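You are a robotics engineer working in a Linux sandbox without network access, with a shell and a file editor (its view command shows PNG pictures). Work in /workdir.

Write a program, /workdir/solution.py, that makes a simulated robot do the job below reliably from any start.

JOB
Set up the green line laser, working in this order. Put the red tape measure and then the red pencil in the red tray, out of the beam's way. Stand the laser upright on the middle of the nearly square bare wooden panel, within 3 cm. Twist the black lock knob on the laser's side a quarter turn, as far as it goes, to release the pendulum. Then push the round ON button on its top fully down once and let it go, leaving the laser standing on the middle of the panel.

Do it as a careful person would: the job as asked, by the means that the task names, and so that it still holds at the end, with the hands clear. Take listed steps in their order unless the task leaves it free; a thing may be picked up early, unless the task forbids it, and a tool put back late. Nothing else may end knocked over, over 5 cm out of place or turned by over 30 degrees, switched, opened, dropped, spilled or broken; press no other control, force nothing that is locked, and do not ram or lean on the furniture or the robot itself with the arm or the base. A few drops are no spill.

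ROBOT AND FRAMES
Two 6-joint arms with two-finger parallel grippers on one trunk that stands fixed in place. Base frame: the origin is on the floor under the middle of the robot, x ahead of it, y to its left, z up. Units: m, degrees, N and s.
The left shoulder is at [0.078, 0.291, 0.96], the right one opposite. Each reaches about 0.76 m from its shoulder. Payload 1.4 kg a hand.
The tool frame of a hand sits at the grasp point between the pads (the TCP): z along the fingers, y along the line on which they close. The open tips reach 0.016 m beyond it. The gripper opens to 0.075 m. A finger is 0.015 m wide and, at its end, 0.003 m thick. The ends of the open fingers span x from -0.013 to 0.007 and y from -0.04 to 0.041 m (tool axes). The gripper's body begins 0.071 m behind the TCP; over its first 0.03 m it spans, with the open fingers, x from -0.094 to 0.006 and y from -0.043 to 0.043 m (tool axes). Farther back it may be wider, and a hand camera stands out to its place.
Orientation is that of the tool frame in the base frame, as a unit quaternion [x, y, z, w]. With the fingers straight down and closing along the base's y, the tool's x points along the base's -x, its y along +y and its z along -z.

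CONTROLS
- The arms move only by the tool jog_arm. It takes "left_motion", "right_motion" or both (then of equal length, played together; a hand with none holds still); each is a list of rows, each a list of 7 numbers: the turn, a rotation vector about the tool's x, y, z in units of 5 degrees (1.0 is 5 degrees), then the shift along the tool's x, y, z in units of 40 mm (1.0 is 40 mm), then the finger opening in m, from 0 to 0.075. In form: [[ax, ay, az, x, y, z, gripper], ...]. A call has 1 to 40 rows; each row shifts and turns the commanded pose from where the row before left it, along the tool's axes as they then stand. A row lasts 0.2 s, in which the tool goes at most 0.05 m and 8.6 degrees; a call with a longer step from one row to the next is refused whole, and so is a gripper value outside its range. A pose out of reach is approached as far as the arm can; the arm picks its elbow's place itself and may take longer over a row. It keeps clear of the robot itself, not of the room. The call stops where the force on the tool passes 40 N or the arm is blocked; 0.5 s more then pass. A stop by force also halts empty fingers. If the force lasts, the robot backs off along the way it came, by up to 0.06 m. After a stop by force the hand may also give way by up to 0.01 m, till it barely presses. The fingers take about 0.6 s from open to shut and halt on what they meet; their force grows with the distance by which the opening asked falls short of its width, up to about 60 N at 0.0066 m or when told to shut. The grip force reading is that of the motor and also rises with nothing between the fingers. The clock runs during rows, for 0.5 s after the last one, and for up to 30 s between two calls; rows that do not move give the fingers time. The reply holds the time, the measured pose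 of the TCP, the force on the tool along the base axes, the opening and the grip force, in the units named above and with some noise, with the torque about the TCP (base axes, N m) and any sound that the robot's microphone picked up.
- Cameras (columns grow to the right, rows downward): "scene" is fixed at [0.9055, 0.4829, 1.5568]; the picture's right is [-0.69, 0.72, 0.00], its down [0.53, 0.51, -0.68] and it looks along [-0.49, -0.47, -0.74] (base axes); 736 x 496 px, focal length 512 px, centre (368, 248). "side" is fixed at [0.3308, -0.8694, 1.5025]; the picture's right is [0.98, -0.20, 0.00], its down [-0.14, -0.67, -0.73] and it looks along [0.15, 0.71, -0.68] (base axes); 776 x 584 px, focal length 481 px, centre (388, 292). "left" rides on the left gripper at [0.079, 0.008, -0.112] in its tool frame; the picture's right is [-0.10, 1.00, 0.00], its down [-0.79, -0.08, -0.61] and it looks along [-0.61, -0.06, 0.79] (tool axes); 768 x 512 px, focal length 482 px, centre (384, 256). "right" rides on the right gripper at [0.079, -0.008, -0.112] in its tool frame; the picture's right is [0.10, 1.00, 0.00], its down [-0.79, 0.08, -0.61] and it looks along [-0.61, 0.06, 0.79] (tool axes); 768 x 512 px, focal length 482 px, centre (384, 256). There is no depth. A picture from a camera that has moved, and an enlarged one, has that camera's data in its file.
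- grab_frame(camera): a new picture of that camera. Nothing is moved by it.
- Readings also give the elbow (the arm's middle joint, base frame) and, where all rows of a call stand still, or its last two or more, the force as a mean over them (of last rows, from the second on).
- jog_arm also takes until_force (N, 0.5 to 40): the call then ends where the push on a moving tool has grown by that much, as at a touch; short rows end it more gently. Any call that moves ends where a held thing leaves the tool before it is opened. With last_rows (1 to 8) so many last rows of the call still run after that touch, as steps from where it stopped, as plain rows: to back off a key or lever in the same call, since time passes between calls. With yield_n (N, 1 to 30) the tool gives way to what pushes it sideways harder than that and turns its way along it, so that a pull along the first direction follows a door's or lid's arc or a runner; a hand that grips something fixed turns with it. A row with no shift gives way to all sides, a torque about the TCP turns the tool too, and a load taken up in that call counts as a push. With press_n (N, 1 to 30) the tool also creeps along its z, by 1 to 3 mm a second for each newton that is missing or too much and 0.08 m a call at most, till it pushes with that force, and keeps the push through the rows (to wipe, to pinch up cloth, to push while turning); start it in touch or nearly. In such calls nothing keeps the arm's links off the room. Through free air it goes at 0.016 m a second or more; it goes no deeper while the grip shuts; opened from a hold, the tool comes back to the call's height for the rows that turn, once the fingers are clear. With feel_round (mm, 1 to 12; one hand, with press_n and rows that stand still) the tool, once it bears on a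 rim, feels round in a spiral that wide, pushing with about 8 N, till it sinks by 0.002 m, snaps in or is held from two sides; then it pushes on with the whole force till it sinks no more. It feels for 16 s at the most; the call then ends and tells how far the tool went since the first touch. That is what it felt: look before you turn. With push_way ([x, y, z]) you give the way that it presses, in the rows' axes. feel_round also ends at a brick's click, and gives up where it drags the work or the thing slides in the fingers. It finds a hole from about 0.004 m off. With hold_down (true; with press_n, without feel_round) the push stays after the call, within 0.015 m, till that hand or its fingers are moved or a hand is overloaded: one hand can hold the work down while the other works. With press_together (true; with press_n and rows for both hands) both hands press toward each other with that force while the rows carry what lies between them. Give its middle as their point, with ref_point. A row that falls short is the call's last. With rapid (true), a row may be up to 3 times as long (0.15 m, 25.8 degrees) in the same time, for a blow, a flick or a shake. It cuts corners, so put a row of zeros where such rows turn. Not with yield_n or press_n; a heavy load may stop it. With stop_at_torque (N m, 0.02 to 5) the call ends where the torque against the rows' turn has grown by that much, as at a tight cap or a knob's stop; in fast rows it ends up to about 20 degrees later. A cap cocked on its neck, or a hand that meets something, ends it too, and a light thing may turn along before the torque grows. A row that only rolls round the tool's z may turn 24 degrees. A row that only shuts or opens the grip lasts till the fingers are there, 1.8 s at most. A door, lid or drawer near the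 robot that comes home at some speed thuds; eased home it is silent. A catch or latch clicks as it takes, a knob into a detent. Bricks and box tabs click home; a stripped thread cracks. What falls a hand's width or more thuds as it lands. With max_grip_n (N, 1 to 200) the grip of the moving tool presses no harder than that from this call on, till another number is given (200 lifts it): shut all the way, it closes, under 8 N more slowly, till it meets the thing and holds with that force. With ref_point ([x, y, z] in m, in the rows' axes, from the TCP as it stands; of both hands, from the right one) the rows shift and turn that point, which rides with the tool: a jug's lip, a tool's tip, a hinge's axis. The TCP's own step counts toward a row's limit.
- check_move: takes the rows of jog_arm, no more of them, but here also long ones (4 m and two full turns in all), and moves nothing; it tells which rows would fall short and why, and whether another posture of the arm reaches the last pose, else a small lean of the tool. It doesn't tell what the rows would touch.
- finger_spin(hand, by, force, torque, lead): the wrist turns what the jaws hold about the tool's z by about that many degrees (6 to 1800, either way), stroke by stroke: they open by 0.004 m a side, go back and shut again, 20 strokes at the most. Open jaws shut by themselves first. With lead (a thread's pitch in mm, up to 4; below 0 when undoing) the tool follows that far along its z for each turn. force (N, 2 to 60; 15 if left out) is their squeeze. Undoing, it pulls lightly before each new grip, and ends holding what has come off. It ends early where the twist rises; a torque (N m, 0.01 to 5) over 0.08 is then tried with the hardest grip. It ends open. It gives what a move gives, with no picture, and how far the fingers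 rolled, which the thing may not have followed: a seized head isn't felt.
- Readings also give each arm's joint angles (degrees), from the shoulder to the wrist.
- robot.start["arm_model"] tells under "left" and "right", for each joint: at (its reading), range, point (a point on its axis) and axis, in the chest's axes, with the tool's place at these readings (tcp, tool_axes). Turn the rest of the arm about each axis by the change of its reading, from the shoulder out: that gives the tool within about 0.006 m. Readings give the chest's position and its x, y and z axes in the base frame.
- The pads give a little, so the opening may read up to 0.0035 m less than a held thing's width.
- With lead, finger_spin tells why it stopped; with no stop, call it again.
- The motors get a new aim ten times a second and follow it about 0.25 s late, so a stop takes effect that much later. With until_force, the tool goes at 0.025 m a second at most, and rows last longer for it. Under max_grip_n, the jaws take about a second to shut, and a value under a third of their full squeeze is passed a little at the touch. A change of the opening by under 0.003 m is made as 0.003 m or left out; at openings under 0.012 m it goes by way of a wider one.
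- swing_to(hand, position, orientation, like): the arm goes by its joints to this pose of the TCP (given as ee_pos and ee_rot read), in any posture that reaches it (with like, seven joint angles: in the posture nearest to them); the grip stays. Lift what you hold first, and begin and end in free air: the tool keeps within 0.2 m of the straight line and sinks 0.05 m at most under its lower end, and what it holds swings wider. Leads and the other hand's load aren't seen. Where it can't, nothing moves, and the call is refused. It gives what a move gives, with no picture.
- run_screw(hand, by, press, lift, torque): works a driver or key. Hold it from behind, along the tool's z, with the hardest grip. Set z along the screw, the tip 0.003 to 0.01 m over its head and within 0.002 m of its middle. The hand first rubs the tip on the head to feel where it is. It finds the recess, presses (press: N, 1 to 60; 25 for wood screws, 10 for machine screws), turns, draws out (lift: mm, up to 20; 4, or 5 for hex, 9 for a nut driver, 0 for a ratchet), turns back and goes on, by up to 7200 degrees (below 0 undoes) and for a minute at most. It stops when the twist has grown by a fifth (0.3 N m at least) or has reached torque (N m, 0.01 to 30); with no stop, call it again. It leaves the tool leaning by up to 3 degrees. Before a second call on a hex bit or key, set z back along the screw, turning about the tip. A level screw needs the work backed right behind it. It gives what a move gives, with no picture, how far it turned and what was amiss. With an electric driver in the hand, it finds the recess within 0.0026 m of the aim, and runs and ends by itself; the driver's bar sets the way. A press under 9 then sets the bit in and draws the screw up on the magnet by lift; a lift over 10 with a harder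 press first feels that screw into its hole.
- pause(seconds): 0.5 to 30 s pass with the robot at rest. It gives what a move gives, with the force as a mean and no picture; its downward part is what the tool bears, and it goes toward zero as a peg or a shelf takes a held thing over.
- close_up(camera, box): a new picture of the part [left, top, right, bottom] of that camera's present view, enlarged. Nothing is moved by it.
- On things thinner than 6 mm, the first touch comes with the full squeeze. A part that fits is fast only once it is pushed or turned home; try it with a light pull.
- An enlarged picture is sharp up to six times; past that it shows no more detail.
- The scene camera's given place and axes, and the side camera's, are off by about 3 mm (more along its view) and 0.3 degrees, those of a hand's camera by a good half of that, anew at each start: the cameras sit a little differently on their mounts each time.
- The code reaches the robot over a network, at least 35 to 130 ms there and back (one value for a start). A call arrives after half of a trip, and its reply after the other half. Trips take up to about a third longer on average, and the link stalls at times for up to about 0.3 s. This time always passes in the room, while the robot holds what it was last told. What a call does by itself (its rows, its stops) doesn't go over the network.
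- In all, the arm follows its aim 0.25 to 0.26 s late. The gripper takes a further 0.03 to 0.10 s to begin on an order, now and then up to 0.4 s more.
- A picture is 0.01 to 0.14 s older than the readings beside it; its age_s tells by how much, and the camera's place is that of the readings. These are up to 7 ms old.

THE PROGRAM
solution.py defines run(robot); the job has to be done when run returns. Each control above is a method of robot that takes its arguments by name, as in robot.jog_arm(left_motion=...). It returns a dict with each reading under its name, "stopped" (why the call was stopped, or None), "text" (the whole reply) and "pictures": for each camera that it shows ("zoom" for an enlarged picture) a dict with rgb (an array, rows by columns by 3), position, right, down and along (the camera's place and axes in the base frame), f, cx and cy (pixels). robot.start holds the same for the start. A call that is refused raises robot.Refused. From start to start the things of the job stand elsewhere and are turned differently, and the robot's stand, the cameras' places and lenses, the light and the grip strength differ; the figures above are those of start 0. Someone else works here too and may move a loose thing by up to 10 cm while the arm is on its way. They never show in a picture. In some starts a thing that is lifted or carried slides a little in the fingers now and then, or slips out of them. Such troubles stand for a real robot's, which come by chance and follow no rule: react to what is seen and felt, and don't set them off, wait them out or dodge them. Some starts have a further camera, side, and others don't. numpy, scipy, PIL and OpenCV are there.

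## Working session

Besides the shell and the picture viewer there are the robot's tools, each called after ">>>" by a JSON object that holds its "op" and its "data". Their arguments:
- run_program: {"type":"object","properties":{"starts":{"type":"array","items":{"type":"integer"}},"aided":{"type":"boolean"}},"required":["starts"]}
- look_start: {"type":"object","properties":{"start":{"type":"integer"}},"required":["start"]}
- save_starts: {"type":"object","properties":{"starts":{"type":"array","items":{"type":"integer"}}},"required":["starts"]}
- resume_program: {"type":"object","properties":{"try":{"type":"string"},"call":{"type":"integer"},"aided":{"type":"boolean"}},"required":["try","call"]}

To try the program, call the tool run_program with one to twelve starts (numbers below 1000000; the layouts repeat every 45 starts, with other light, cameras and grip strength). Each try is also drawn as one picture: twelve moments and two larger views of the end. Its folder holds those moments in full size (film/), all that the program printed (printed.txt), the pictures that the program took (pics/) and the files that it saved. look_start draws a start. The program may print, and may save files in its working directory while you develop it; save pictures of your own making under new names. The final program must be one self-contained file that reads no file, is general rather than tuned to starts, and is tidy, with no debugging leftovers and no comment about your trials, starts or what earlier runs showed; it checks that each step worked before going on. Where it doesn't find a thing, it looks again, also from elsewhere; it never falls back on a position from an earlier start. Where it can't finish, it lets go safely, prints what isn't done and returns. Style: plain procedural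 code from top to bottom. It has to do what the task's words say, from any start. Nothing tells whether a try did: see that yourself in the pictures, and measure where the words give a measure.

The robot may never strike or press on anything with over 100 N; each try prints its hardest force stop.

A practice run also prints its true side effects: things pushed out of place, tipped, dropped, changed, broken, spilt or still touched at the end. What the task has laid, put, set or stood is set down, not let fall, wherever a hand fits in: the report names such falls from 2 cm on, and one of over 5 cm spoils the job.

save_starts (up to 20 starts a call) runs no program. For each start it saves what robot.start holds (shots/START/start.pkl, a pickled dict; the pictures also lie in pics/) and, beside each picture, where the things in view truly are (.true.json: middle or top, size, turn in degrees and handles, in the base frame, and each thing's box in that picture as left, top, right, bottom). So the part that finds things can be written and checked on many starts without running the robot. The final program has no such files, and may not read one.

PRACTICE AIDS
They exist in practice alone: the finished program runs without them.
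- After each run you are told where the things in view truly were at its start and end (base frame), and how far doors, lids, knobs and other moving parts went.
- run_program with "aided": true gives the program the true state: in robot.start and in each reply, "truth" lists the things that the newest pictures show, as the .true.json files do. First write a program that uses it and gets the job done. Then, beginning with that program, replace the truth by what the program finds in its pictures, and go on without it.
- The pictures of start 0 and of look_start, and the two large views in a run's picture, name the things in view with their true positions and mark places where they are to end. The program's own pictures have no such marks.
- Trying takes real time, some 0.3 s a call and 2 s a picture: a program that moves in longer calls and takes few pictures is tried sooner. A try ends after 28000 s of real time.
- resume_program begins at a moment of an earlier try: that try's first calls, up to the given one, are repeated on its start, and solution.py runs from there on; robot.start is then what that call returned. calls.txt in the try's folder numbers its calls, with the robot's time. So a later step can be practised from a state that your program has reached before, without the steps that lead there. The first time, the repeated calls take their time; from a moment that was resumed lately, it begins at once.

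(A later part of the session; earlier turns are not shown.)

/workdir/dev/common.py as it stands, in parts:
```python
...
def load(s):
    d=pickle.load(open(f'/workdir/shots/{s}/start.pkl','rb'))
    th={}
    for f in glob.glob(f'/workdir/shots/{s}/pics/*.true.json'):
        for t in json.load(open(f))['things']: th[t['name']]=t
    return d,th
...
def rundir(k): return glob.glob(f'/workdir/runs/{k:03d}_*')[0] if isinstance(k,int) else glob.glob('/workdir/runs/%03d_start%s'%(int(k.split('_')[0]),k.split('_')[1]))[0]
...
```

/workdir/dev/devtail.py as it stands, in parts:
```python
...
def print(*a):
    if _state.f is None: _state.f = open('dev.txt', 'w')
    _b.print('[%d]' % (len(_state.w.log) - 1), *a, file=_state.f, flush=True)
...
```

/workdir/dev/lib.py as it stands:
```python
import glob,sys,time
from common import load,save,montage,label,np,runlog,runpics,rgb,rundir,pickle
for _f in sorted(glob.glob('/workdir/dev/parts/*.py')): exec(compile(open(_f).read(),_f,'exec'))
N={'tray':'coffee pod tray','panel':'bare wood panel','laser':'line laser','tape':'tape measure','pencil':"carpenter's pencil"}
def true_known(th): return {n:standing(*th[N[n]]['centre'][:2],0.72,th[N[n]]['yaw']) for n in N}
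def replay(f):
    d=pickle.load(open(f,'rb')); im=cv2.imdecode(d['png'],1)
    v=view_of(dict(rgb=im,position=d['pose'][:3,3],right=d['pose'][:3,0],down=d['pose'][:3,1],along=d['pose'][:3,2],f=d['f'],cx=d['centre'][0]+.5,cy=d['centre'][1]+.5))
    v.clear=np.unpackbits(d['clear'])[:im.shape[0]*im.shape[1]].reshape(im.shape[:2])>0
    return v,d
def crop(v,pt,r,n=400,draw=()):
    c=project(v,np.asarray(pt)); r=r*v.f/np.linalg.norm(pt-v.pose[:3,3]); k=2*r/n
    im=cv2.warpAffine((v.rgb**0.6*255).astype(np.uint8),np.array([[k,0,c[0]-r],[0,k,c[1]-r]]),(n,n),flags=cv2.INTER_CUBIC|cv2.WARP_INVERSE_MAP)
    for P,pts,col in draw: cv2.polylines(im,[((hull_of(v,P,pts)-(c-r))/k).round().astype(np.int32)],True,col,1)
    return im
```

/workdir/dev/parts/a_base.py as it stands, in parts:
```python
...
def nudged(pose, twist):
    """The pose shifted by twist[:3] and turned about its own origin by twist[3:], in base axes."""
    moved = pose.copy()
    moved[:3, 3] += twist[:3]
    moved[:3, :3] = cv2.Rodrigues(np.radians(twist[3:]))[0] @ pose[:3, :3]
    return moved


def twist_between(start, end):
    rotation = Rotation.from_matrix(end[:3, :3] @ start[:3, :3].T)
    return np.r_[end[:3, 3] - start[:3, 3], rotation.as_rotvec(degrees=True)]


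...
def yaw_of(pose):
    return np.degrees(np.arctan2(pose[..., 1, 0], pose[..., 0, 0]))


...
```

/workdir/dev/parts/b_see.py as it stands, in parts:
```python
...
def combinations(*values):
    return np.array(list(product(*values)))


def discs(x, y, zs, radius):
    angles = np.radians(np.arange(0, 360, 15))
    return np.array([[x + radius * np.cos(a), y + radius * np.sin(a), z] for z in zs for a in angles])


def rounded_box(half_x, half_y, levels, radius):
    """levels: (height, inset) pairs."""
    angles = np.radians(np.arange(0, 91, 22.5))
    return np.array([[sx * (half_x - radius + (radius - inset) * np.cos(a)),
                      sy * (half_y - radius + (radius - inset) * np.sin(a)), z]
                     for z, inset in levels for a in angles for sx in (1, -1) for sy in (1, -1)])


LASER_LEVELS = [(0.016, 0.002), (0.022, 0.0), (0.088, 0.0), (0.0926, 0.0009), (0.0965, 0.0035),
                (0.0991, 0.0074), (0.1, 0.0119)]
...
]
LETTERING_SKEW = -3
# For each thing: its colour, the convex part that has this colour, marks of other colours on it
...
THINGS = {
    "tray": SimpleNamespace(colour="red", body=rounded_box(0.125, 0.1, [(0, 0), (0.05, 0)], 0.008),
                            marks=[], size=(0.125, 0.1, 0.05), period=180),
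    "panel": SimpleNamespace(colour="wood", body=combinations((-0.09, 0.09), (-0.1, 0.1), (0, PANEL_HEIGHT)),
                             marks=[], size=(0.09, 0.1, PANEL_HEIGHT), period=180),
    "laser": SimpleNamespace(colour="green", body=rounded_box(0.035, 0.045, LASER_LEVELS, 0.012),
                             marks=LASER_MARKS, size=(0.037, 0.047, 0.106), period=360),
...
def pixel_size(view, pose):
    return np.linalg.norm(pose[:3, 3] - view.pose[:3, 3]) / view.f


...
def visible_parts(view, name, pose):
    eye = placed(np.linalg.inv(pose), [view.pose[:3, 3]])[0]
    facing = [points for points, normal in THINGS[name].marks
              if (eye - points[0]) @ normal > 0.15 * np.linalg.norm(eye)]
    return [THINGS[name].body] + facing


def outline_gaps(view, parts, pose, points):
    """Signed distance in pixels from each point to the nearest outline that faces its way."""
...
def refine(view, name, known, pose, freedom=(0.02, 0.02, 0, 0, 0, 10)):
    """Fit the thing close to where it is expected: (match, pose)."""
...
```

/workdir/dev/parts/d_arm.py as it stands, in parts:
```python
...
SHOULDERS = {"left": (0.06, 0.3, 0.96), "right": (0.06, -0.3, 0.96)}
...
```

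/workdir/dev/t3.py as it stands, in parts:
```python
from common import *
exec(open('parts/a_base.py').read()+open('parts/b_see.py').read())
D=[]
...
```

View /workdir/dev/z.png

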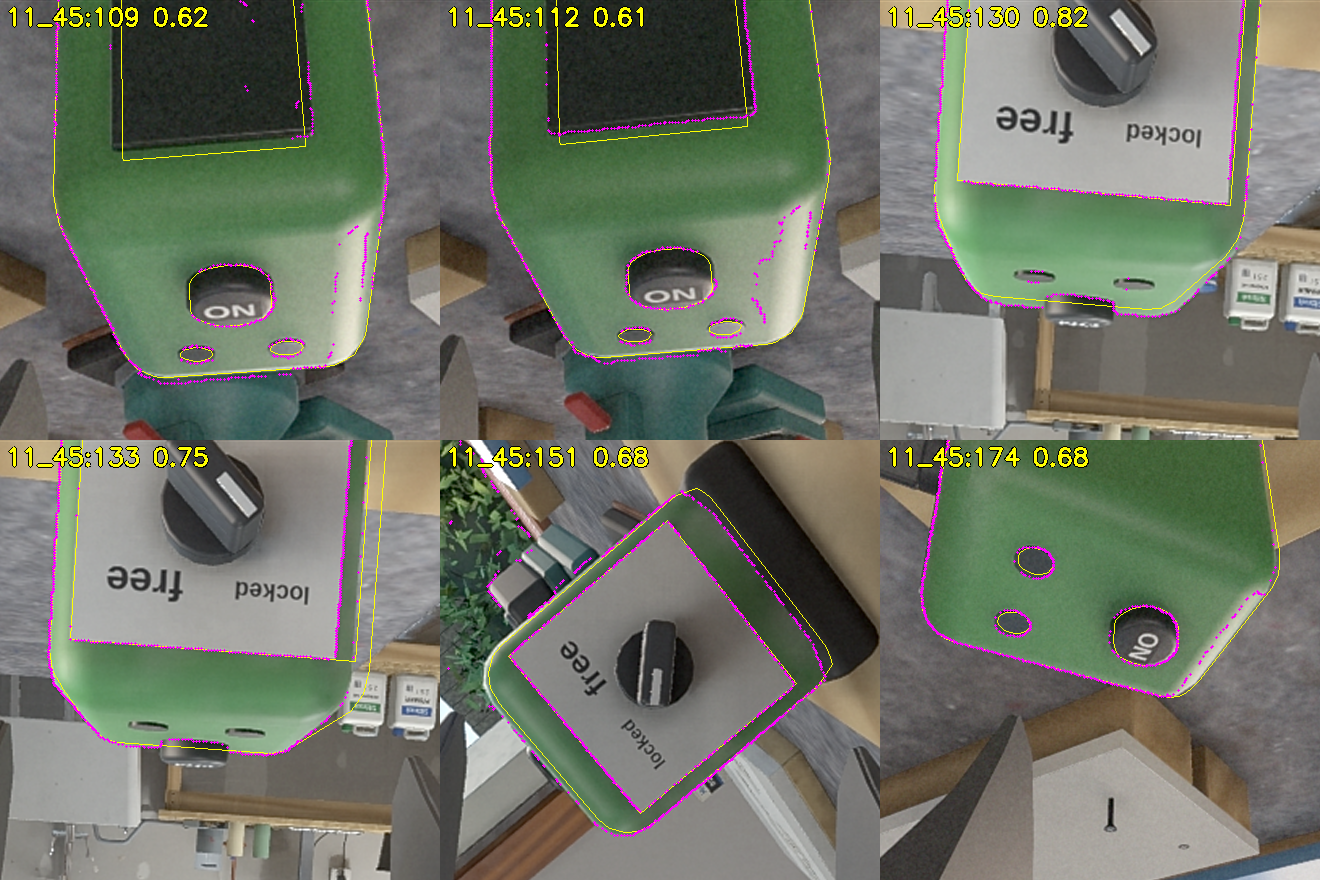

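```bash
cd /workdir/dev && export OMP_NUM_THREADS=1 && cat > t4.py <<'E'
from lib import *
import lib
from scipy.sparse import lil_matrix
D=dict(hx=35,hy=45,z0=19,top=100,r=12,by=15,br=9.2,bt=105.5,lx=12,ly=-20,lr=4.3,px=29,pz0=30,pz1=88.5,py=45.5,wx=20,wz0=40,wz1=84,wy=46,sy=24.6,sz0=46.5,sz1=74)
K=list(D)
def setmodel(x):
    d={k:v/1000 for k,v in zip(K,x)}; d=SimpleNamespace(**d)
    a=np.radians([0,22.5,45,67.5,89])
    lv=[(d.z0,0.0)]+[(d.top-d.r+d.r*np.sin(t),d.r*(1-np.cos(t))) for t in a]
    THINGS['laser'].body=rounded_box(d.hx,d.hy,lv,d.r)
    THINGS['laser'].marks=[(discs(0,d.by,(d.top,d.bt),d.br),(0,0,1)),(discs(d.lx,d.ly,(d.top+.0005,),d.lr),(0,0,1)),(discs(-d.lx,d.ly,(d.top+.0005,),d.lr),(0,0,1)),
      (combinations((-d.px,d.px),(-d.py,),(d.pz0,d.pz1)),(0,-1,0)),(combinations((-d.wx,d.wx),(d.hy,d.wy),(d.wz0,d.wz1)),(0,1,0)),(combinations((d.hx,),(-d.sy,d.sy),(d.sz0,d.sz1)),(1,0,0))]
x0=np.array(list(D.values()),float); setmodel(x0)
V=[]
for f in sorted(sum([glob.glob('/workdir/runs/%03d_*/r*.pkl'%int(k)) for k in sys.argv[1:]],[])):
    v,d=replay(f)
    if d['name']!='laser': continue
    keep={}; _o=outline_points
    def _w(*a): keep['p']=_o(*a); return keep['p']
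    lib.outline_points=_w
    m,P=refine(v,'laser',d['known'],d['prior'],*d['args']); lib.outline_points=_o
    print(f[14:],'%.2f -> %.2f'%(d['out'][0],m),(twist_between(d['out'][1],P)*[1000,1000,1000,1,1,1]).round(1),P[:3,3])
    if m>0.55: V.append((v,P,keep['p'][::len(keep['p'])//400+1]))
sp=np.array([.01,.01,.0015,.3,.3,3])
def res(x,w):
    setmodel(x0+x[:len(K)]-1); out=[]
    for i,(v,P,p) in enumerate(V):
        s=x[len(K)+6*i:][:6]-1
        g=outline_gaps(v,visible_parts(v,'laser',P),nudged(P,s*sp),p)/max(w/pixel_size(v,P),1)
        out+= [0.3*g/np.sqrt(1+g*g),s]
    return np.concatenate(out+[(x[:len(K)]-1)/np.r_[0.1,np.full(len(K)-1,3)]])
n=len(K)+6*len(V); S=lil_matrix((sum(len(p)+6 for *_,p in V)+len(K),n)); S[:,:len(K)]=1; r=0
for i,(v,P,p) in enumerate(V): S[r:r+len(p)+6,len(K)+6*i:len(K)+6*i+6]=1; r+=len(p)+6
x=np.ones(n)
for w in (.003,.0012,.0006):
    x=least_squares(res,x,args=(w,),jac_sparsity=S,diff_step=1e-3,max_nfev=40).x
    print({k:round(a,1) for k,a in zip(K,(x0+x[:len(K)]-1).tolist())})
print(((x[len(K):].reshape(-1,6)-1)*sp*[1000,1000,1000,1,1,1]).round(1))
E
time python t4.py 11
```

```text
011_start1/r006_03.pkl 0.62 -> 0.68 [-0.1 -0.   0.   0.   0.   0.1] [0.5447 0.2873 0.72  ]
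011_start1/r075_10.pkl 0.65 -> 0.95 [ 2.3 -0.  -2.2  0.   0.   0.4] [0.5451 0.2884 0.7163]
011_start1/r078_11.pkl 0.75 -> 0.95 [ 0.1  0.   0.1  0.   0.  -0. ] [0.5453 0.289  0.7165]
011_start1/r093_12.pkl 0.84 -> 0.94 [-0. -0.  0.  0.  0. -0.] [0.514  0.0618 0.738 ]
011_start1/r097_13.pkl 0.73 -> 0.82 [ 0. -0. -0.  0.  0. -0.] [0.518  0.068  0.7336]
011_start1/r100_14.pkl 0.73 -> 0.82 [ 0.1  0.  -0.   0.   0.  -0.1] [0.5174 0.0671 0.7344]
011_start1/r117_15.pkl 0.73 -> 0.83 [ 0.1  0.2 -0.1  0.   0.   0. ] [0.5197 0.0639 0.7369]
011_start1/r121_16.pkl 0.97 -> 0.97 [-0.  0.  0.  0.  0.  0.] [0.517  0.0623 0.7356]
011_start1/r124_17.pkl 0.88 -> 0.89 [-0.  0.  0.  0.  0. -0.] [0.5169 0.0644 0.7363]
011_start1/r144_18.pkl 0.91 -> 0.91 [-0.  0.  0.  0.  0.  0.] [0.5171 0.0625 0.7357]
011_start1/r147_19.pkl 0.88 -> 0.93 [ 0.1 -0.   0.   0.   0.   0.1] [0.517  0.0632 0.738 ]
011_start45/r006_03.pkl 0.91 -> 0.91 [-0.  -0.1  0.   0.   0.   0.2] [0.5707 0.3092 0.72  ]
011_start45/r109_19.pkl 0.62 -> 0.68 [0.  0.  0.1 0.  0.  0.1] [0.5717 0.3084 0.7185]
011_start45/r112_20.pkl 0.61 -> 0.88 [ 0.5 -0.4  0.   0.   0.   0.3] [0.5718 0.3077 0.7184]
011_start45/r126_21.pkl 0.93 -> 0.93 [ 0.1  0.   0.   0.   0.  -0. ] [0.5471 0.0739 0.738 ]
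011_start45/r130_22.pkl 0.82 -> 0.82 [ 0. -0.  0.  0.  0. -0.] [0.5477 0.0772 0.735 ]
011_start45/r133_23.pkl 0.75 -> 0.74 [-0.  -0.3  0.1  0.   0.  -0. ] [0.5457 0.0666 0.7374]
011_start45/r148_24.pkl 0.78 -> 0.85 [-0.2 -0.   0.   0.   0.   0. ] [0.55   0.0715 0.738 ]
011_start45/r151_25.pkl 0.68 -> 0.79 [ 0.  -0.2  0.   0.   0.  -0.3] [0.5531 0.0745 0.7359]
011_start45/r154_26.pkl 0.69 -> 0.80 [-0.1 -0.3 -0.   0.   0.  -0.2] [0.5543 0.073  0.7361]
011_start45/r170_27.pkl 0.70 -> 0.81 [-0.1 -0.2 -0.   0.   0.  -0.1] [0.5545 0.0746 0.7364]
011_start45/r174_28.pkl 0.68 -> 0.68 [-0.   0.   0.1  0.   0.   0. ] [0.5507 0.0718 0.738 ]
011_start45/r177_29.pkl 0.72 -> 0.73 [ 0. -0.  0.  0.  0.  0.] [0.5509 0.0714 0.7375]
011_start45/r197_30.pkl 0.67 -> 0.66 [-0.1  0.2  0.3  0.   0.  -0.1] [0.5516 0.0718 0.7373]
011_start45/r200_31.pkl 0.79 -> 0.85 [-0.1  0.   0.   0.   0.   0. ] [0.5518 0.0711 0.738 ]
{'hx': 35.0, 'hy': 44.6, 'z0': 19.6, 'top': 100.8, 'r': 12.7, 'by': 15.1, 'br': 9.6, 'bt': 105.8, 'lx': 11.8, 'ly': -19.8, 'lr': 4.8, 'px': 28.6, 'pz0': 30.4, 'pz1': 87.7, 'py': 45.0, 'wx': 19.9, 'wz0': 40.3, 'wz1': 84.6, 'wy': 45.6, 'sy': 24.7, 'sz0': 47.0, 'sz1': 74.6}
{'hx': 35.0, 'hy': 44.6, 'z0': 19.6, 'top': 100.9, 'r': 12.8, 'by': 14.9, 'br': 9.6, 'bt': 105.9, 'lx': 11.9, 'ly': -19.9, 'lr': 4.9, 'px': 28.6, 'pz0': 30.4, 'pz1': 87.6, 'py': 44.9, 'wx': 19.8, 'wz0': 40.6, 'wz1': 85.0, 'wy': 45.6, 'sy': 24.7, 'sz0': 47.1, 'sz1': 74.7}
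{'hx': 34.9, 'hy': 44.6, 'z0': 19.5, 'top': 100.9, 'r': 12.7, 'by': 14.9, 'br': 9.6, 'bt': 105.9, 'lx': 11.9, 'ly': -19.9, 'lr': 5.0, 'px': 28.6, 'pz0': 30.4, 'pz1': 87.6, 'py': 45.0, 'wx': 19.8, 'wz0': 40.8, 'wz1': 85.1, 'wy': 45.7, 'sy': 24.7, 'sz0': 47.1, 'sz1': 74.7}
[[-0.6  0.3 -0.7  0.1 -0.1  0.7]
 [-0.7 -0.3  0.2  0.  -0.  -0.1]
 [-1.  -0.3  0.4 -0.  -0.  -0. ]
 [-0.3  0.7 -1.1  0.  -0.  -0.2]
 [-2.  -2.8  0.7 -0.   0.  -0.6]
 [-1.7 -2.6  0.4  0.  -0.  -0.5]
 [-1.5 -1.4 -0.1  0.   0.   0.7]
 [-0.9  0.7  0.9  0.   0.  -0. ]
 [-0.6  0.1  0.   0.1  0.1  0.3]
 [-1.   0.7  1.   0.1 -0.  -0.3]
 [-0.6 -0.1 -0.9  0.  -0.1  0.3]
 [ 0.2 -0.4 -0.2 -0.1 -0.1 -0.2]
 [-1.1  0.7 -0.1  0.  -0.  -0.2]
 [-1.3  0.8 -0.1 -0.   0.  -0.1]
 [ 0.6 -0.1  0.1 -0.   0.   0.2]
 [-0.6 -1.6  1.3  0.1 -0.   1.2]
 [ 0.8  8.6 -1.1  0.1  0.   1.4]
 [ 1.   0.   0.4 -0.  -0.   0. ]
 [-3.1 -2.5  0.6  0.   0.  -0.9]
 [-2.7 -2.7  0.4  0.   0.  -1.2]
 [-3.  -3.9  0.2  0.   0.  -1.8]
 [-0.  -0.6 -0.8 -0.  -0.   0.1]
 [-0.3 -0.3 -0.4 -0.1 -0.  -0.3]
 [-0.4 -0.2 -0.2  0.   0.   0. ]
 [ 1.1  0.   0.5 -0.   0.   0.1]]
real	0m16.152s
user	0m15.704s
sys	0m0.511s
```

```bash
cd /workdir/dev && export OMP_NUM_THREADS=1 && sed -i 's/np.r_\[0.1,np.full/np.r_[3,np.full/; s/    if m>0.55: V.append/    P[2,3]=0.72 if P[2,3]<0.728 else 0.738\n    if m>0.55: V.append/; s/^    print(f\[14/    if 0: print(f[14/; s/for w in (.003/for w in (.008,.003/' t4.py && python t4.py 11 | tail -26; grep -a "line laser" ../runs/011_start45/printed.txt | head; python -c "
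from lib import *
print(load(45)[1]['line laser'])"
```

```text
{'hx': 34.8, 'hy': 44.7, 'z0': 17.6, 'top': 99.2, 'r': 12.5, 'by': 14.9, 'br': 9.6, 'bt': 104.3, 'lx': 11.9, 'ly': -19.9, 'lr': 5.0, 'px': 28.6, 'pz0': 28.6, 'pz1': 85.9, 'py': 45.0, 'wx': 19.5, 'wz0': 39.8, 'wz1': 83.6, 'wy': 46.3, 'sy': 24.7, 'sz0': 45.2, 'sz1': 72.9}
[[-2.2  1.9 -0.4  0.  -0.1  0.8]
 [-1.1 -0.2 -1.3  0.1 -0.  -0.1]
 [-1.5 -0.1 -0.8 -0.  -0.  -0.1]
 [-1.9  1.9 -0.7  0.  -0.1 -0.2]
 [-2.  -2.6 -1.9  0.  -0.  -0.4]
 [-1.6 -2.4 -1.4  0.  -0.  -0.4]
 [-1.4 -1.2  0.5  0.   0.   0.8]
 [-0.7  0.6 -0.1  0.1  0.   0. ]
 [-0.5  0.  -0.2  0.1  0.1  0.3]
 [-0.9  0.6  0.2  0.1 -0.  -0.3]
 [-2.1  1.  -0.5  0.  -0.1  0.3]
 [-1.1  0.1  0.1 -0.  -0.1 -0.3]
 [-1.1  0.7  0.1  0.  -0.  -0.3]
 [-1.5  1.  -0.1 -0.   0.  -0.2]
 [-0.8 -0.1  0.4 -0.  -0.   0.1]
 [-0.6 -1.6  0.1  0.1 -0.   1.3]
 [ 0.8  8.7 -0.   0.1  0.   1.4]
 [-0.3 -0.   0.7 -0.  -0.  -0. ]
 [-2.9 -2.3  0.2  0.   0.  -0.7]
 [-2.6 -2.5  0.2  0.   0.  -1.1]
 [-2.8 -3.4  0.4 -0.   0.  -1.5]
 [ 0.2 -0.8  0.6 -0.  -0.   0.2]
 [-0.1 -0.5  0.5 -0.1 -0.  -0.2]
 [-0.1 -0.4  0.3 -0.   0.   0. ]
 [-0.2 -0.   0.7 -0.  -0.   0.1]]
{'name': 'line laser', 'centre': [0.559, 0.309, 0.77], 'size': [0.074, 0.094, 0.1], 'yaw': 58.0, 'tilt': 0, 'foot_top_z': [0.72, 0.82], 'box': [561, 222, 654, 302]}
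```

```bash
cd /workdir/dev && export OMP_NUM_THREADS=1 && python - <<'E'
s=open('parts/b_see.py').read()
a=s.index("LASER_LEVELS = ["); b=s.index("LETTERING_SKEW")
s=s[:a]+'''LASER_LEVELS = [(0.018, 0.0), (0.0873, 0.0), (0.0921, 0.001), (0.0961, 0.0037), (0.0988, 0.0077), (0.0998, 0.0124)]
LASER_MARKS = [
    (discs(0, 0.015, (0.0998, 0.105), 0.0096), (0, 0, 1)),
    (discs(0.012, -0.02, (0.1003,), 0.005), (0, 0, 1)),
    (discs(-0.012, -0.02, (0.1003,), 0.005), (0, 0, 1)),
    (combinations((-0.0286, 0.0286), (-0.0451,), (0.0293, 0.0866)), (0, -1, 0)),
    (combinations((-0.0197, 0.0197), (0.045, 0.046), (0.0403, 0.0842)), (0, 1, 0)),
    (combinations((0.035,), (-0.0247, 0.0247), (0.046, 0.0736)), (1, 0, 0)),
]
'''+s[b:]
s=s.replace("rounded_box(0.035, 0.045, LASER_LEVELS, 0.012)","rounded_box(0.0349, 0.0448, LASER_LEVELS, 0.0125)")
open('parts/b_see.py','w').write(s)
E
cat > rp.py <<'E'
from lib import *
name=sys.argv[1]
for f in sorted(sum([glob.glob('/workdir/runs/%03d_*/r*.pkl'%int(k)) if k.isdigit() else glob.glob(rundir(k)+'/r*.pkl') for k in sys.argv[2:]],[])):
    v,d=replay(f)
    if d['name']!=name: continue
    t=time.time(); m,P=refine(v,name,d['known'],d['prior'],*d['args'])
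    print(f[14:],'%.2f -> %.2f'%(d['out'][0],m),(twist_between(d['out'][1],P)*[1000,1000,1000,1,1,1]).round(1)[[0,1,2,5]],P[:3,3],'%.1fs'%(time.time()-t))
E
python rp.py laser 11
```

```text
011_start1/r006_03.pkl 0.62 -> 0.73 [-1.3  0.8  0.   0.7] [0.5435 0.288  0.72  ] 0.1s
011_start1/r075_10.pkl 0.65 -> 0.96 [ 1.8 -0.3 -1.1  0.2] [0.5445 0.2881 0.7174] 0.1s
011_start1/r078_11.pkl 0.75 -> 0.96 [-0.6 -0.2  1.3 -0.1] [0.5446 0.2888 0.7177] 0.1s
011_start1/r093_12.pkl 0.84 -> 0.97 [-0.5  0.7  0.  -0.3] [0.5135 0.0625 0.738 ] 0.1s
011_start1/r097_13.pkl 0.73 -> 0.95 [-1.6 -2.3  1.7 -0.6] [0.5164 0.0657 0.7354] 0.0s
011_start1/r100_14.pkl 0.73 -> 0.92 [-1.4 -2.2  1.4 -0.4] [0.5159 0.0649 0.7359] 0.0s
011_start1/r117_15.pkl 0.73 -> 0.87 [-1.1 -0.7  0.8  0.9] [0.5185 0.0631 0.7379] 0.0s
011_start1/r121_16.pkl 0.97 -> 0.99 [-0.6  0.4  1.5  0. ] [0.5164 0.0627 0.737 ] 0.1s
011_start1/r124_17.pkl 0.88 -> 0.97 [-0.1 -0.3  0.5  0.2] [0.5168 0.064  0.7368] 0.1s
011_start1/r144_18.pkl 0.91 -> 0.88 [-0.9  0.5  1.7 -0.3] [0.5162 0.063  0.7374] 0.1s
011_start1/r147_19.pkl 0.88 -> 0.96 [-0.7  0.2  0.   0.1] [0.5161 0.0634 0.738 ] 0.1s
011_start45/r006_03.pkl 0.91 -> 0.96 [-0.8 -0.   0.  -0.1] [0.57   0.3092 0.72  ] 0.1s
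011_start45/r109_19.pkl 0.62 -> 0.67 [-0.9  0.5  0.9 -0.1] [0.5707 0.3089 0.7193] 0.1s
011_start45/r112_20.pkl 0.61 -> 0.86 [-0.5  0.4  0.8  0.2] [0.5707 0.3084 0.7191] 0.1s
011_start45/r126_21.pkl 0.93 -> 0.93 [-0.5  0.   0.  -0. ] [0.5464 0.0739 0.738 ] 0.1s
011_start45/r130_22.pkl 0.82 -> 0.95 [-0.5 -1.5  2.3  1.1] [0.5471 0.0756 0.7373] 0.0s
011_start45/r133_23.pkl 0.75 -> 0.96 [0.6 7.4 0.1 1.5] [0.5464 0.0743 0.7374] 0.0s
011_start45/r148_24.pkl 0.78 -> 0.86 [-0.7  0.1  0.   0.2] [0.5495 0.0716 0.738 ] 0.1s
011_start45/r151_25.pkl 0.68 -> 0.89 [-2.4 -2.2  1.7 -1. ] [0.5507 0.0724 0.7376] 0.0s
011_start45/r154_26.pkl 0.69 -> 0.90 [-2.3 -2.6  1.5 -1.4] [0.5521 0.0707 0.7376] 0.0s
011_start45/r170_27.pkl 0.70 -> 0.89 [-2.5 -3.4  1.3 -1.8] [0.5521 0.0713 0.7378] 0.0s
011_start45/r174_28.pkl 0.68 -> 0.89 [ 0.3 -0.9 -0.1  0.1] [0.551  0.0709 0.7378] 0.1s
011_start45/r177_29.pkl 0.72 -> 0.88 [ 0.1 -0.5  0.2 -0. ] [0.5509 0.0709 0.7377] 0.1s
011_start45/r197_30.pkl 0.67 -> 0.78 [-0.1 -0.3  0.5  0. ] [0.5516 0.0713 0.7375] 0.1s
011_start45/r200_31.pkl 0.79 -> 0.85 [-0.5  0.1  0.   0.1] [0.5513 0.0711 0.738 ] 0.1s
```

```bash
cd /workdir/dev && export OMP_NUM_THREADS=1 && python - <<'E'
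from lib import *
for s in range(45):
    d,th=load(s); k=true_known(th)
    def r(n):
        p=k[n]; 
        return '%s(%.2f,%5.2f,%4.0f|%.2f %.2f)'%(n[:2],p[0,3],p[1,3],yaw_of(p),np.hypot(*(p[:2,3]-SHOULDERS['left'][:2])),np.hypot(*(p[:2,3]-SHOULDERS['right'][:2])))
    print('%2d'%s,*[r(n) for n in N],'side' if 'side' in d['pictures'] else '')
E
```

```text
 0 tr(0.53,-0.45, 104|0.89 0.49) pa(0.53, 0.07, -90|0.53 0.60) la(0.56, 0.31,  58|0.50 0.79) ta(0.53,-0.22,   4|0.70 0.47) pe(0.52,-0.14, 180|0.64 0.49) side
 1 tr(0.46,-0.46, -88|0.86 0.43) pa(0.49, 0.06,-180|0.49 0.56) la(0.53, 0.30, 104|0.47 0.76) ta(0.54,-0.27, 102|0.75 0.48) pe(0.44,-0.08,-169|0.53 0.44) side
 2 tr(0.54,-0.43, 180|0.87 0.49) pa(0.50, 0.06, 164|0.51 0.57) la(0.59, 0.30, -20|0.53 0.80) ta(0.43,-0.21, 146|0.63 0.38) pe(0.53,-0.11,-166|0.62 0.51) side
 3 tr(0.52,-0.48,-106|0.91 0.50) pa(0.53, 0.07, -10|0.52 0.60) la(0.46, 0.37,  62|0.40 0.78) ta(0.44,-0.17,  66|0.60 0.41) pe(0.58,-0.18, -90|0.71 0.53) side
 4 tr(0.49,-0.50, 125|0.91 0.48) pa(0.47, 0.01,   7|0.50 0.51) la(0.61, 0.19,-125|0.56 0.74) ta(0.46,-0.24, 118|0.67 0.41) pe(0.61,-0.24,-114|0.77 0.55) side
 5 tr(0.48,-0.59,   1|0.98 0.51) pa(0.48,-0.05,  81|0.55 0.49) la(0.42, 0.22, 110|0.37 0.64) ta(0.55,-0.31,  -3|0.78 0.49) pe(0.49,-0.19, 174|0.65 0.44) side
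 6 tr(0.54,-0.47, -85|0.91 0.51) pa(0.58,-0.01,  -1|0.60 0.59) la(0.55, 0.28,-176|0.49 0.76) ta(0.66,-0.26,   8|0.82 0.60) pe(0.45,-0.13, 100|0.58 0.42) side
 7 tr(0.48,-0.45, 100|0.86 0.45) pa(0.48, 0.01,-117|0.51 0.52) la(0.52, 0.25, 156|0.46 0.72) ta(0.52,-0.21, -96|0.69 0.47) pe(0.47,-0.14,-180|0.60 0.44) side
 8 tr(0.54,-0.50, -92|0.93 0.52) pa(0.48,-0.05, -78|0.54 0.49) la(0.54, 0.22,  12|0.48 0.70) ta(0.59,-0.26, -44|0.77 0.53) pe(0.44,-0.31,  20|0.72 0.38) side
 9 tr(0.47,-0.53, -82|0.92 0.47) pa(0.54,-0.05,  -6|0.59 0.54) la(0.53, 0.28, 132|0.47 0.74) ta(0.41,-0.28,  72|0.68 0.35) pe(0.54,-0.27,  54|0.74 0.48) side
10 tr(0.56,-0.57, -33|1.00 0.56) pa(0.54, 0.01,   5|0.56 0.57) la(0.61, 0.21, -99|0.56 0.76) ta(0.47,-0.27,  41|0.70 0.42) pe(0.53,-0.20,   3|0.68 0.48) side
11 tr(0.50,-0.41, -27|0.83 0.45) pa(0.50, 0.08,  81|0.49 0.58) la(0.47, 0.39, 176|0.42 0.80) ta(0.41,-0.17,  80|0.59 0.37) pe(0.51,-0.09, 175|0.59 0.50) side
12 tr(0.44,-0.45,  67|0.84 0.41) pa(0.48,-0.01,  79|0.52 0.51) la(0.47, 0.17,  99|0.43 0.62) ta(0.44,-0.21,  97|0.64 0.39) pe(0.42,-0.15, 178|0.57 0.39) side
13 tr(0.46,-0.43, -86|0.83 0.42) pa(0.49,-0.01,  -6|0.53 0.52) la(0.53, 0.21,-138|0.48 0.70) ta(0.44,-0.23, -60|0.65 0.38) pe(0.55,-0.15,  -7|0.67 0.51) side
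14 tr(0.57,-0.50, 171|0.95 0.55) pa(0.53, 0.02,-173|0.55 0.57) la(0.57, 0.24, -69|0.52 0.74) ta(0.56,-0.31,-150|0.79 0.50) pe(0.69,-0.14,  81|0.77 0.65) side
15 tr(0.46,-0.42,  15|0.82 0.41) pa(0.47, 0.01,  66|0.50 0.52) la(0.41, 0.23,-111|0.36 0.63) ta(0.47,-0.23,  81|0.67 0.42) pe(0.47,-0.17, 180|0.62 0.44) side
16 tr(0.52,-0.49, -65|0.91 0.50) pa(0.56, 0.00,-179|0.58 0.58) la(0.50, 0.29,-136|0.44 0.73) ta(0.50,-0.25,  80|0.71 0.44) pe(0.52,-0.14, 180|0.64 0.49) side
17 tr(0.50,-0.36,  86|0.79 0.44) pa(0.48, 0.07, -53|0.48 0.56) la(0.41, 0.26, -81|0.35 0.66) ta(0.50,-0.16,-166|0.63 0.46) pe(0.47,-0.09, 180|0.56 0.46) side
18 tr(0.46,-0.40,  14|0.80 0.41) pa(0.44, 0.05, 102|0.46 0.52) la(0.39, 0.34, 167|0.34 0.72) ta(0.53,-0.19,  -3|0.68 0.49) pe(0.41,-0.15,  34|0.57 0.38) side
19 tr(0.52,-0.38, 177|0.83 0.47) pa(0.60,-0.02,  94|0.63 0.61) la(0.60, 0.20, -75|0.55 0.73) ta(0.60,-0.21,  39|0.74 0.54) pe(0.47,-0.12,  88|0.59 0.44) side
20 tr(0.55,-0.48, 101|0.93 0.52) pa(0.59,-0.04, 180|0.63 0.59) la(0.66, 0.14, -52|0.62 0.74) ta(0.56,-0.22,  82|0.72 0.51) pe(0.47,-0.23, -81|0.67 0.41) side
21 tr(0.47,-0.45,-164|0.85 0.43) pa(0.48, 0.04, -96|0.49 0.53) la(0.40, 0.25, 169|0.34 0.64) ta(0.39,-0.22, 101|0.62 0.34) pe(0.51,-0.13,  11|0.62 0.48) side
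22 tr(0.56,-0.44, -98|0.89 0.52) pa(0.54, 0.04,  78|0.55 0.59) la(0.48, 0.24, -69|0.43 0.69) ta(0.57,-0.18,  52|0.69 0.52) pe(0.57,-0.09,-180|0.64 0.55) side
23 tr(0.51,-0.55,-154|0.96 0.51) pa(0.46,-0.04,  -1|0.52 0.47) la(0.46, 0.21, -29|0.41 0.65) ta(0.52,-0.33,-104|0.77 0.46) pe(0.53,-0.20, 178|0.68 0.48) side
24 tr(0.49,-0.42, -52|0.84 0.45) pa(0.50, 0.13, -81|0.47 0.61) la(0.44, 0.39,  70|0.39 0.79) ta(0.58,-0.17,  32|0.70 0.53) pe(0.45,-0.03, -10|0.51 0.48) side
25 tr(0.56,-0.39, -20|0.85 0.51) pa(0.54, 0.05,  65|0.54 0.59) la(0.49, 0.29, 109|0.43 0.73) ta(0.60,-0.16, -12|0.71 0.56) pe(0.57,-0.09, 180|0.64 0.55) side
26 tr(0.45,-0.55,  43|0.93 0.46) pa(0.47,-0.02, -10|0.53 0.50) la(0.41, 0.23, 137|0.35 0.63) ta(0.39,-0.27, -19|0.66 0.33) pe(0.48,-0.20, 180|0.65 0.43) side
27 tr(0.03,-0.63, 146|0.93 0.33) pa(0.29,-0.30,  45|0.65 0.23) la(0.43,-0.12, -22|0.56 0.41) ta(0.18,-0.46,  78|0.77 0.21) pe(0.24,-0.42, 131|0.75 0.22) side
28 tr(0.50,-0.50, 170|0.91 0.49) pa(0.50,-0.03, -89|0.55 0.52) la(0.41, 0.21, -11|0.37 0.62) ta(0.56,-0.31,  41|0.78 0.50) pe(0.43,-0.23,-103|0.65 0.38) side
29 tr(0.53,-0.52,   2|0.95 0.52) pa(0.58, 0.07,  53|0.57 0.64) la(0.50, 0.28,  75|0.44 0.73) ta(0.53,-0.22, 139|0.70 0.48) pe(0.62,-0.14, 171|0.71 0.59) side
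30 tr(0.47,-0.51,-174|0.91 0.46) pa(0.45,-0.04, -76|0.52 0.47) la(0.53, 0.18,  16|0.48 0.67) ta(0.47,-0.31,-137|0.74 0.41) pe(0.44,-0.18,   2|0.61 0.40) side
31 tr(0.52,-0.40, 180|0.84 0.47) pa(0.52, 0.03, 106|0.54 0.57) la(0.60, 0.30, 158|0.54 0.81) ta(0.56,-0.23, 108|0.73 0.50) pe(0.48,-0.14, 176|0.61 0.45) side
32 tr(0.50,-0.50, -48|0.92 0.48) pa(0.50,-0.05, -15|0.56 0.50) la(0.57, 0.23, -69|0.52 0.74) ta(0.61,-0.27, -68|0.79 0.55) pe(0.44,-0.23,  20|0.65 0.39) side
33 tr(0.47,-0.44, 123|0.84 0.43) pa(0.46, 0.07, -92|0.46 0.54) la(0.39, 0.27,  98|0.33 0.66) ta(0.44,-0.12,-111|0.57 0.42) pe(0.55,-0.14, -67|0.66 0.52) side
34 tr(0.47,-0.43, -24|0.84 0.43) pa(0.46, 0.04, -91|0.48 0.53) la(0.41, 0.23, -55|0.36 0.64) ta(0.49,-0.21,-158|0.67 0.44) pe(0.40,-0.19, 107|0.59 0.35) side
35 tr(0.56,-0.54, 162|0.98 0.56) pa(0.56,-0.04,  88|0.61 0.56) la(0.50, 0.14,  79|0.47 0.62) ta(0.51,-0.31,-163|0.76 0.45) pe(0.55,-0.21,-171|0.71 0.50) side
36 tr(0.54,-0.43, -75|0.88 0.50) pa(0.53, 0.05,  -7|0.53 0.59) la(0.43, 0.36, 153|0.38 0.76) ta(0.44,-0.22,  25|0.64 0.39) pe(0.60,-0.17, -72|0.72 0.56) side
37 tr(0.55,-0.44, -92|0.88 0.51) pa(0.52, 0.07, -83|0.51 0.59) la(0.65, 0.26, -55|0.60 0.82) ta(0.52,-0.13,  41|0.63 0.49) pe(0.62,-0.19,  86|0.74 0.57) side
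38 tr(0.52,-0.42, 177|0.85 0.47) pa(0.56, 0.06, 170|0.55 0.62) la(0.42, 0.30, 173|0.36 0.70) ta(0.42,-0.18, -32|0.60 0.38) pe(0.57,-0.16,   0|0.68 0.53) side
39 tr(0.52,-0.46, 179|0.89 0.49) pa(0.53,-0.02,  97|0.57 0.55) la(0.53, 0.19,-175|0.49 0.68) ta(0.64,-0.29, -48|0.82 0.58) pe(0.61,-0.18,  10|0.73 0.56) side
40 tr(0.47,-0.50,   6|0.90 0.46) pa(0.41,-0.01,   7|0.46 0.45) la(0.45, 0.35,  10|0.39 0.76) ta(0.41,-0.27, -45|0.67 0.35) pe(0.55,-0.09,  86|0.63 0.54) side
41 tr(0.61,-0.41, -91|0.90 0.56) pa(0.59, 0.10,  59|0.56 0.66) la(0.48, 0.32,-147|0.42 0.75) ta(0.47,-0.19,  95|0.64 0.43) pe(0.62,-0.22,-171|0.76 0.56) side
42 tr(0.48,-0.59,-109|0.98 0.51) pa(0.45,-0.03, -53|0.51 0.48) la(0.40, 0.24, -25|0.35 0.64) ta(0.50,-0.39,-180|0.82 0.45) pe(0.40,-0.20,   0|0.60 0.36) side
43 tr(0.52,-0.50,-178|0.92 0.50) pa(0.48,-0.03,   4|0.54 0.50) la(0.60, 0.18,-155|0.55 0.72) ta(0.51,-0.32, 165|0.76 0.45) pe(0.46,-0.20,  -3|0.64 0.41) side
44 tr(0.49,-0.42, 177|0.84 0.45) pa(0.53, 0.05,  69|0.53 0.58) la(0.48, 0.30, -70|0.43 0.73) ta(0.48,-0.23, 162|0.68 0.43) pe(0.49,-0.14, 162|0.61 0.46) side
```

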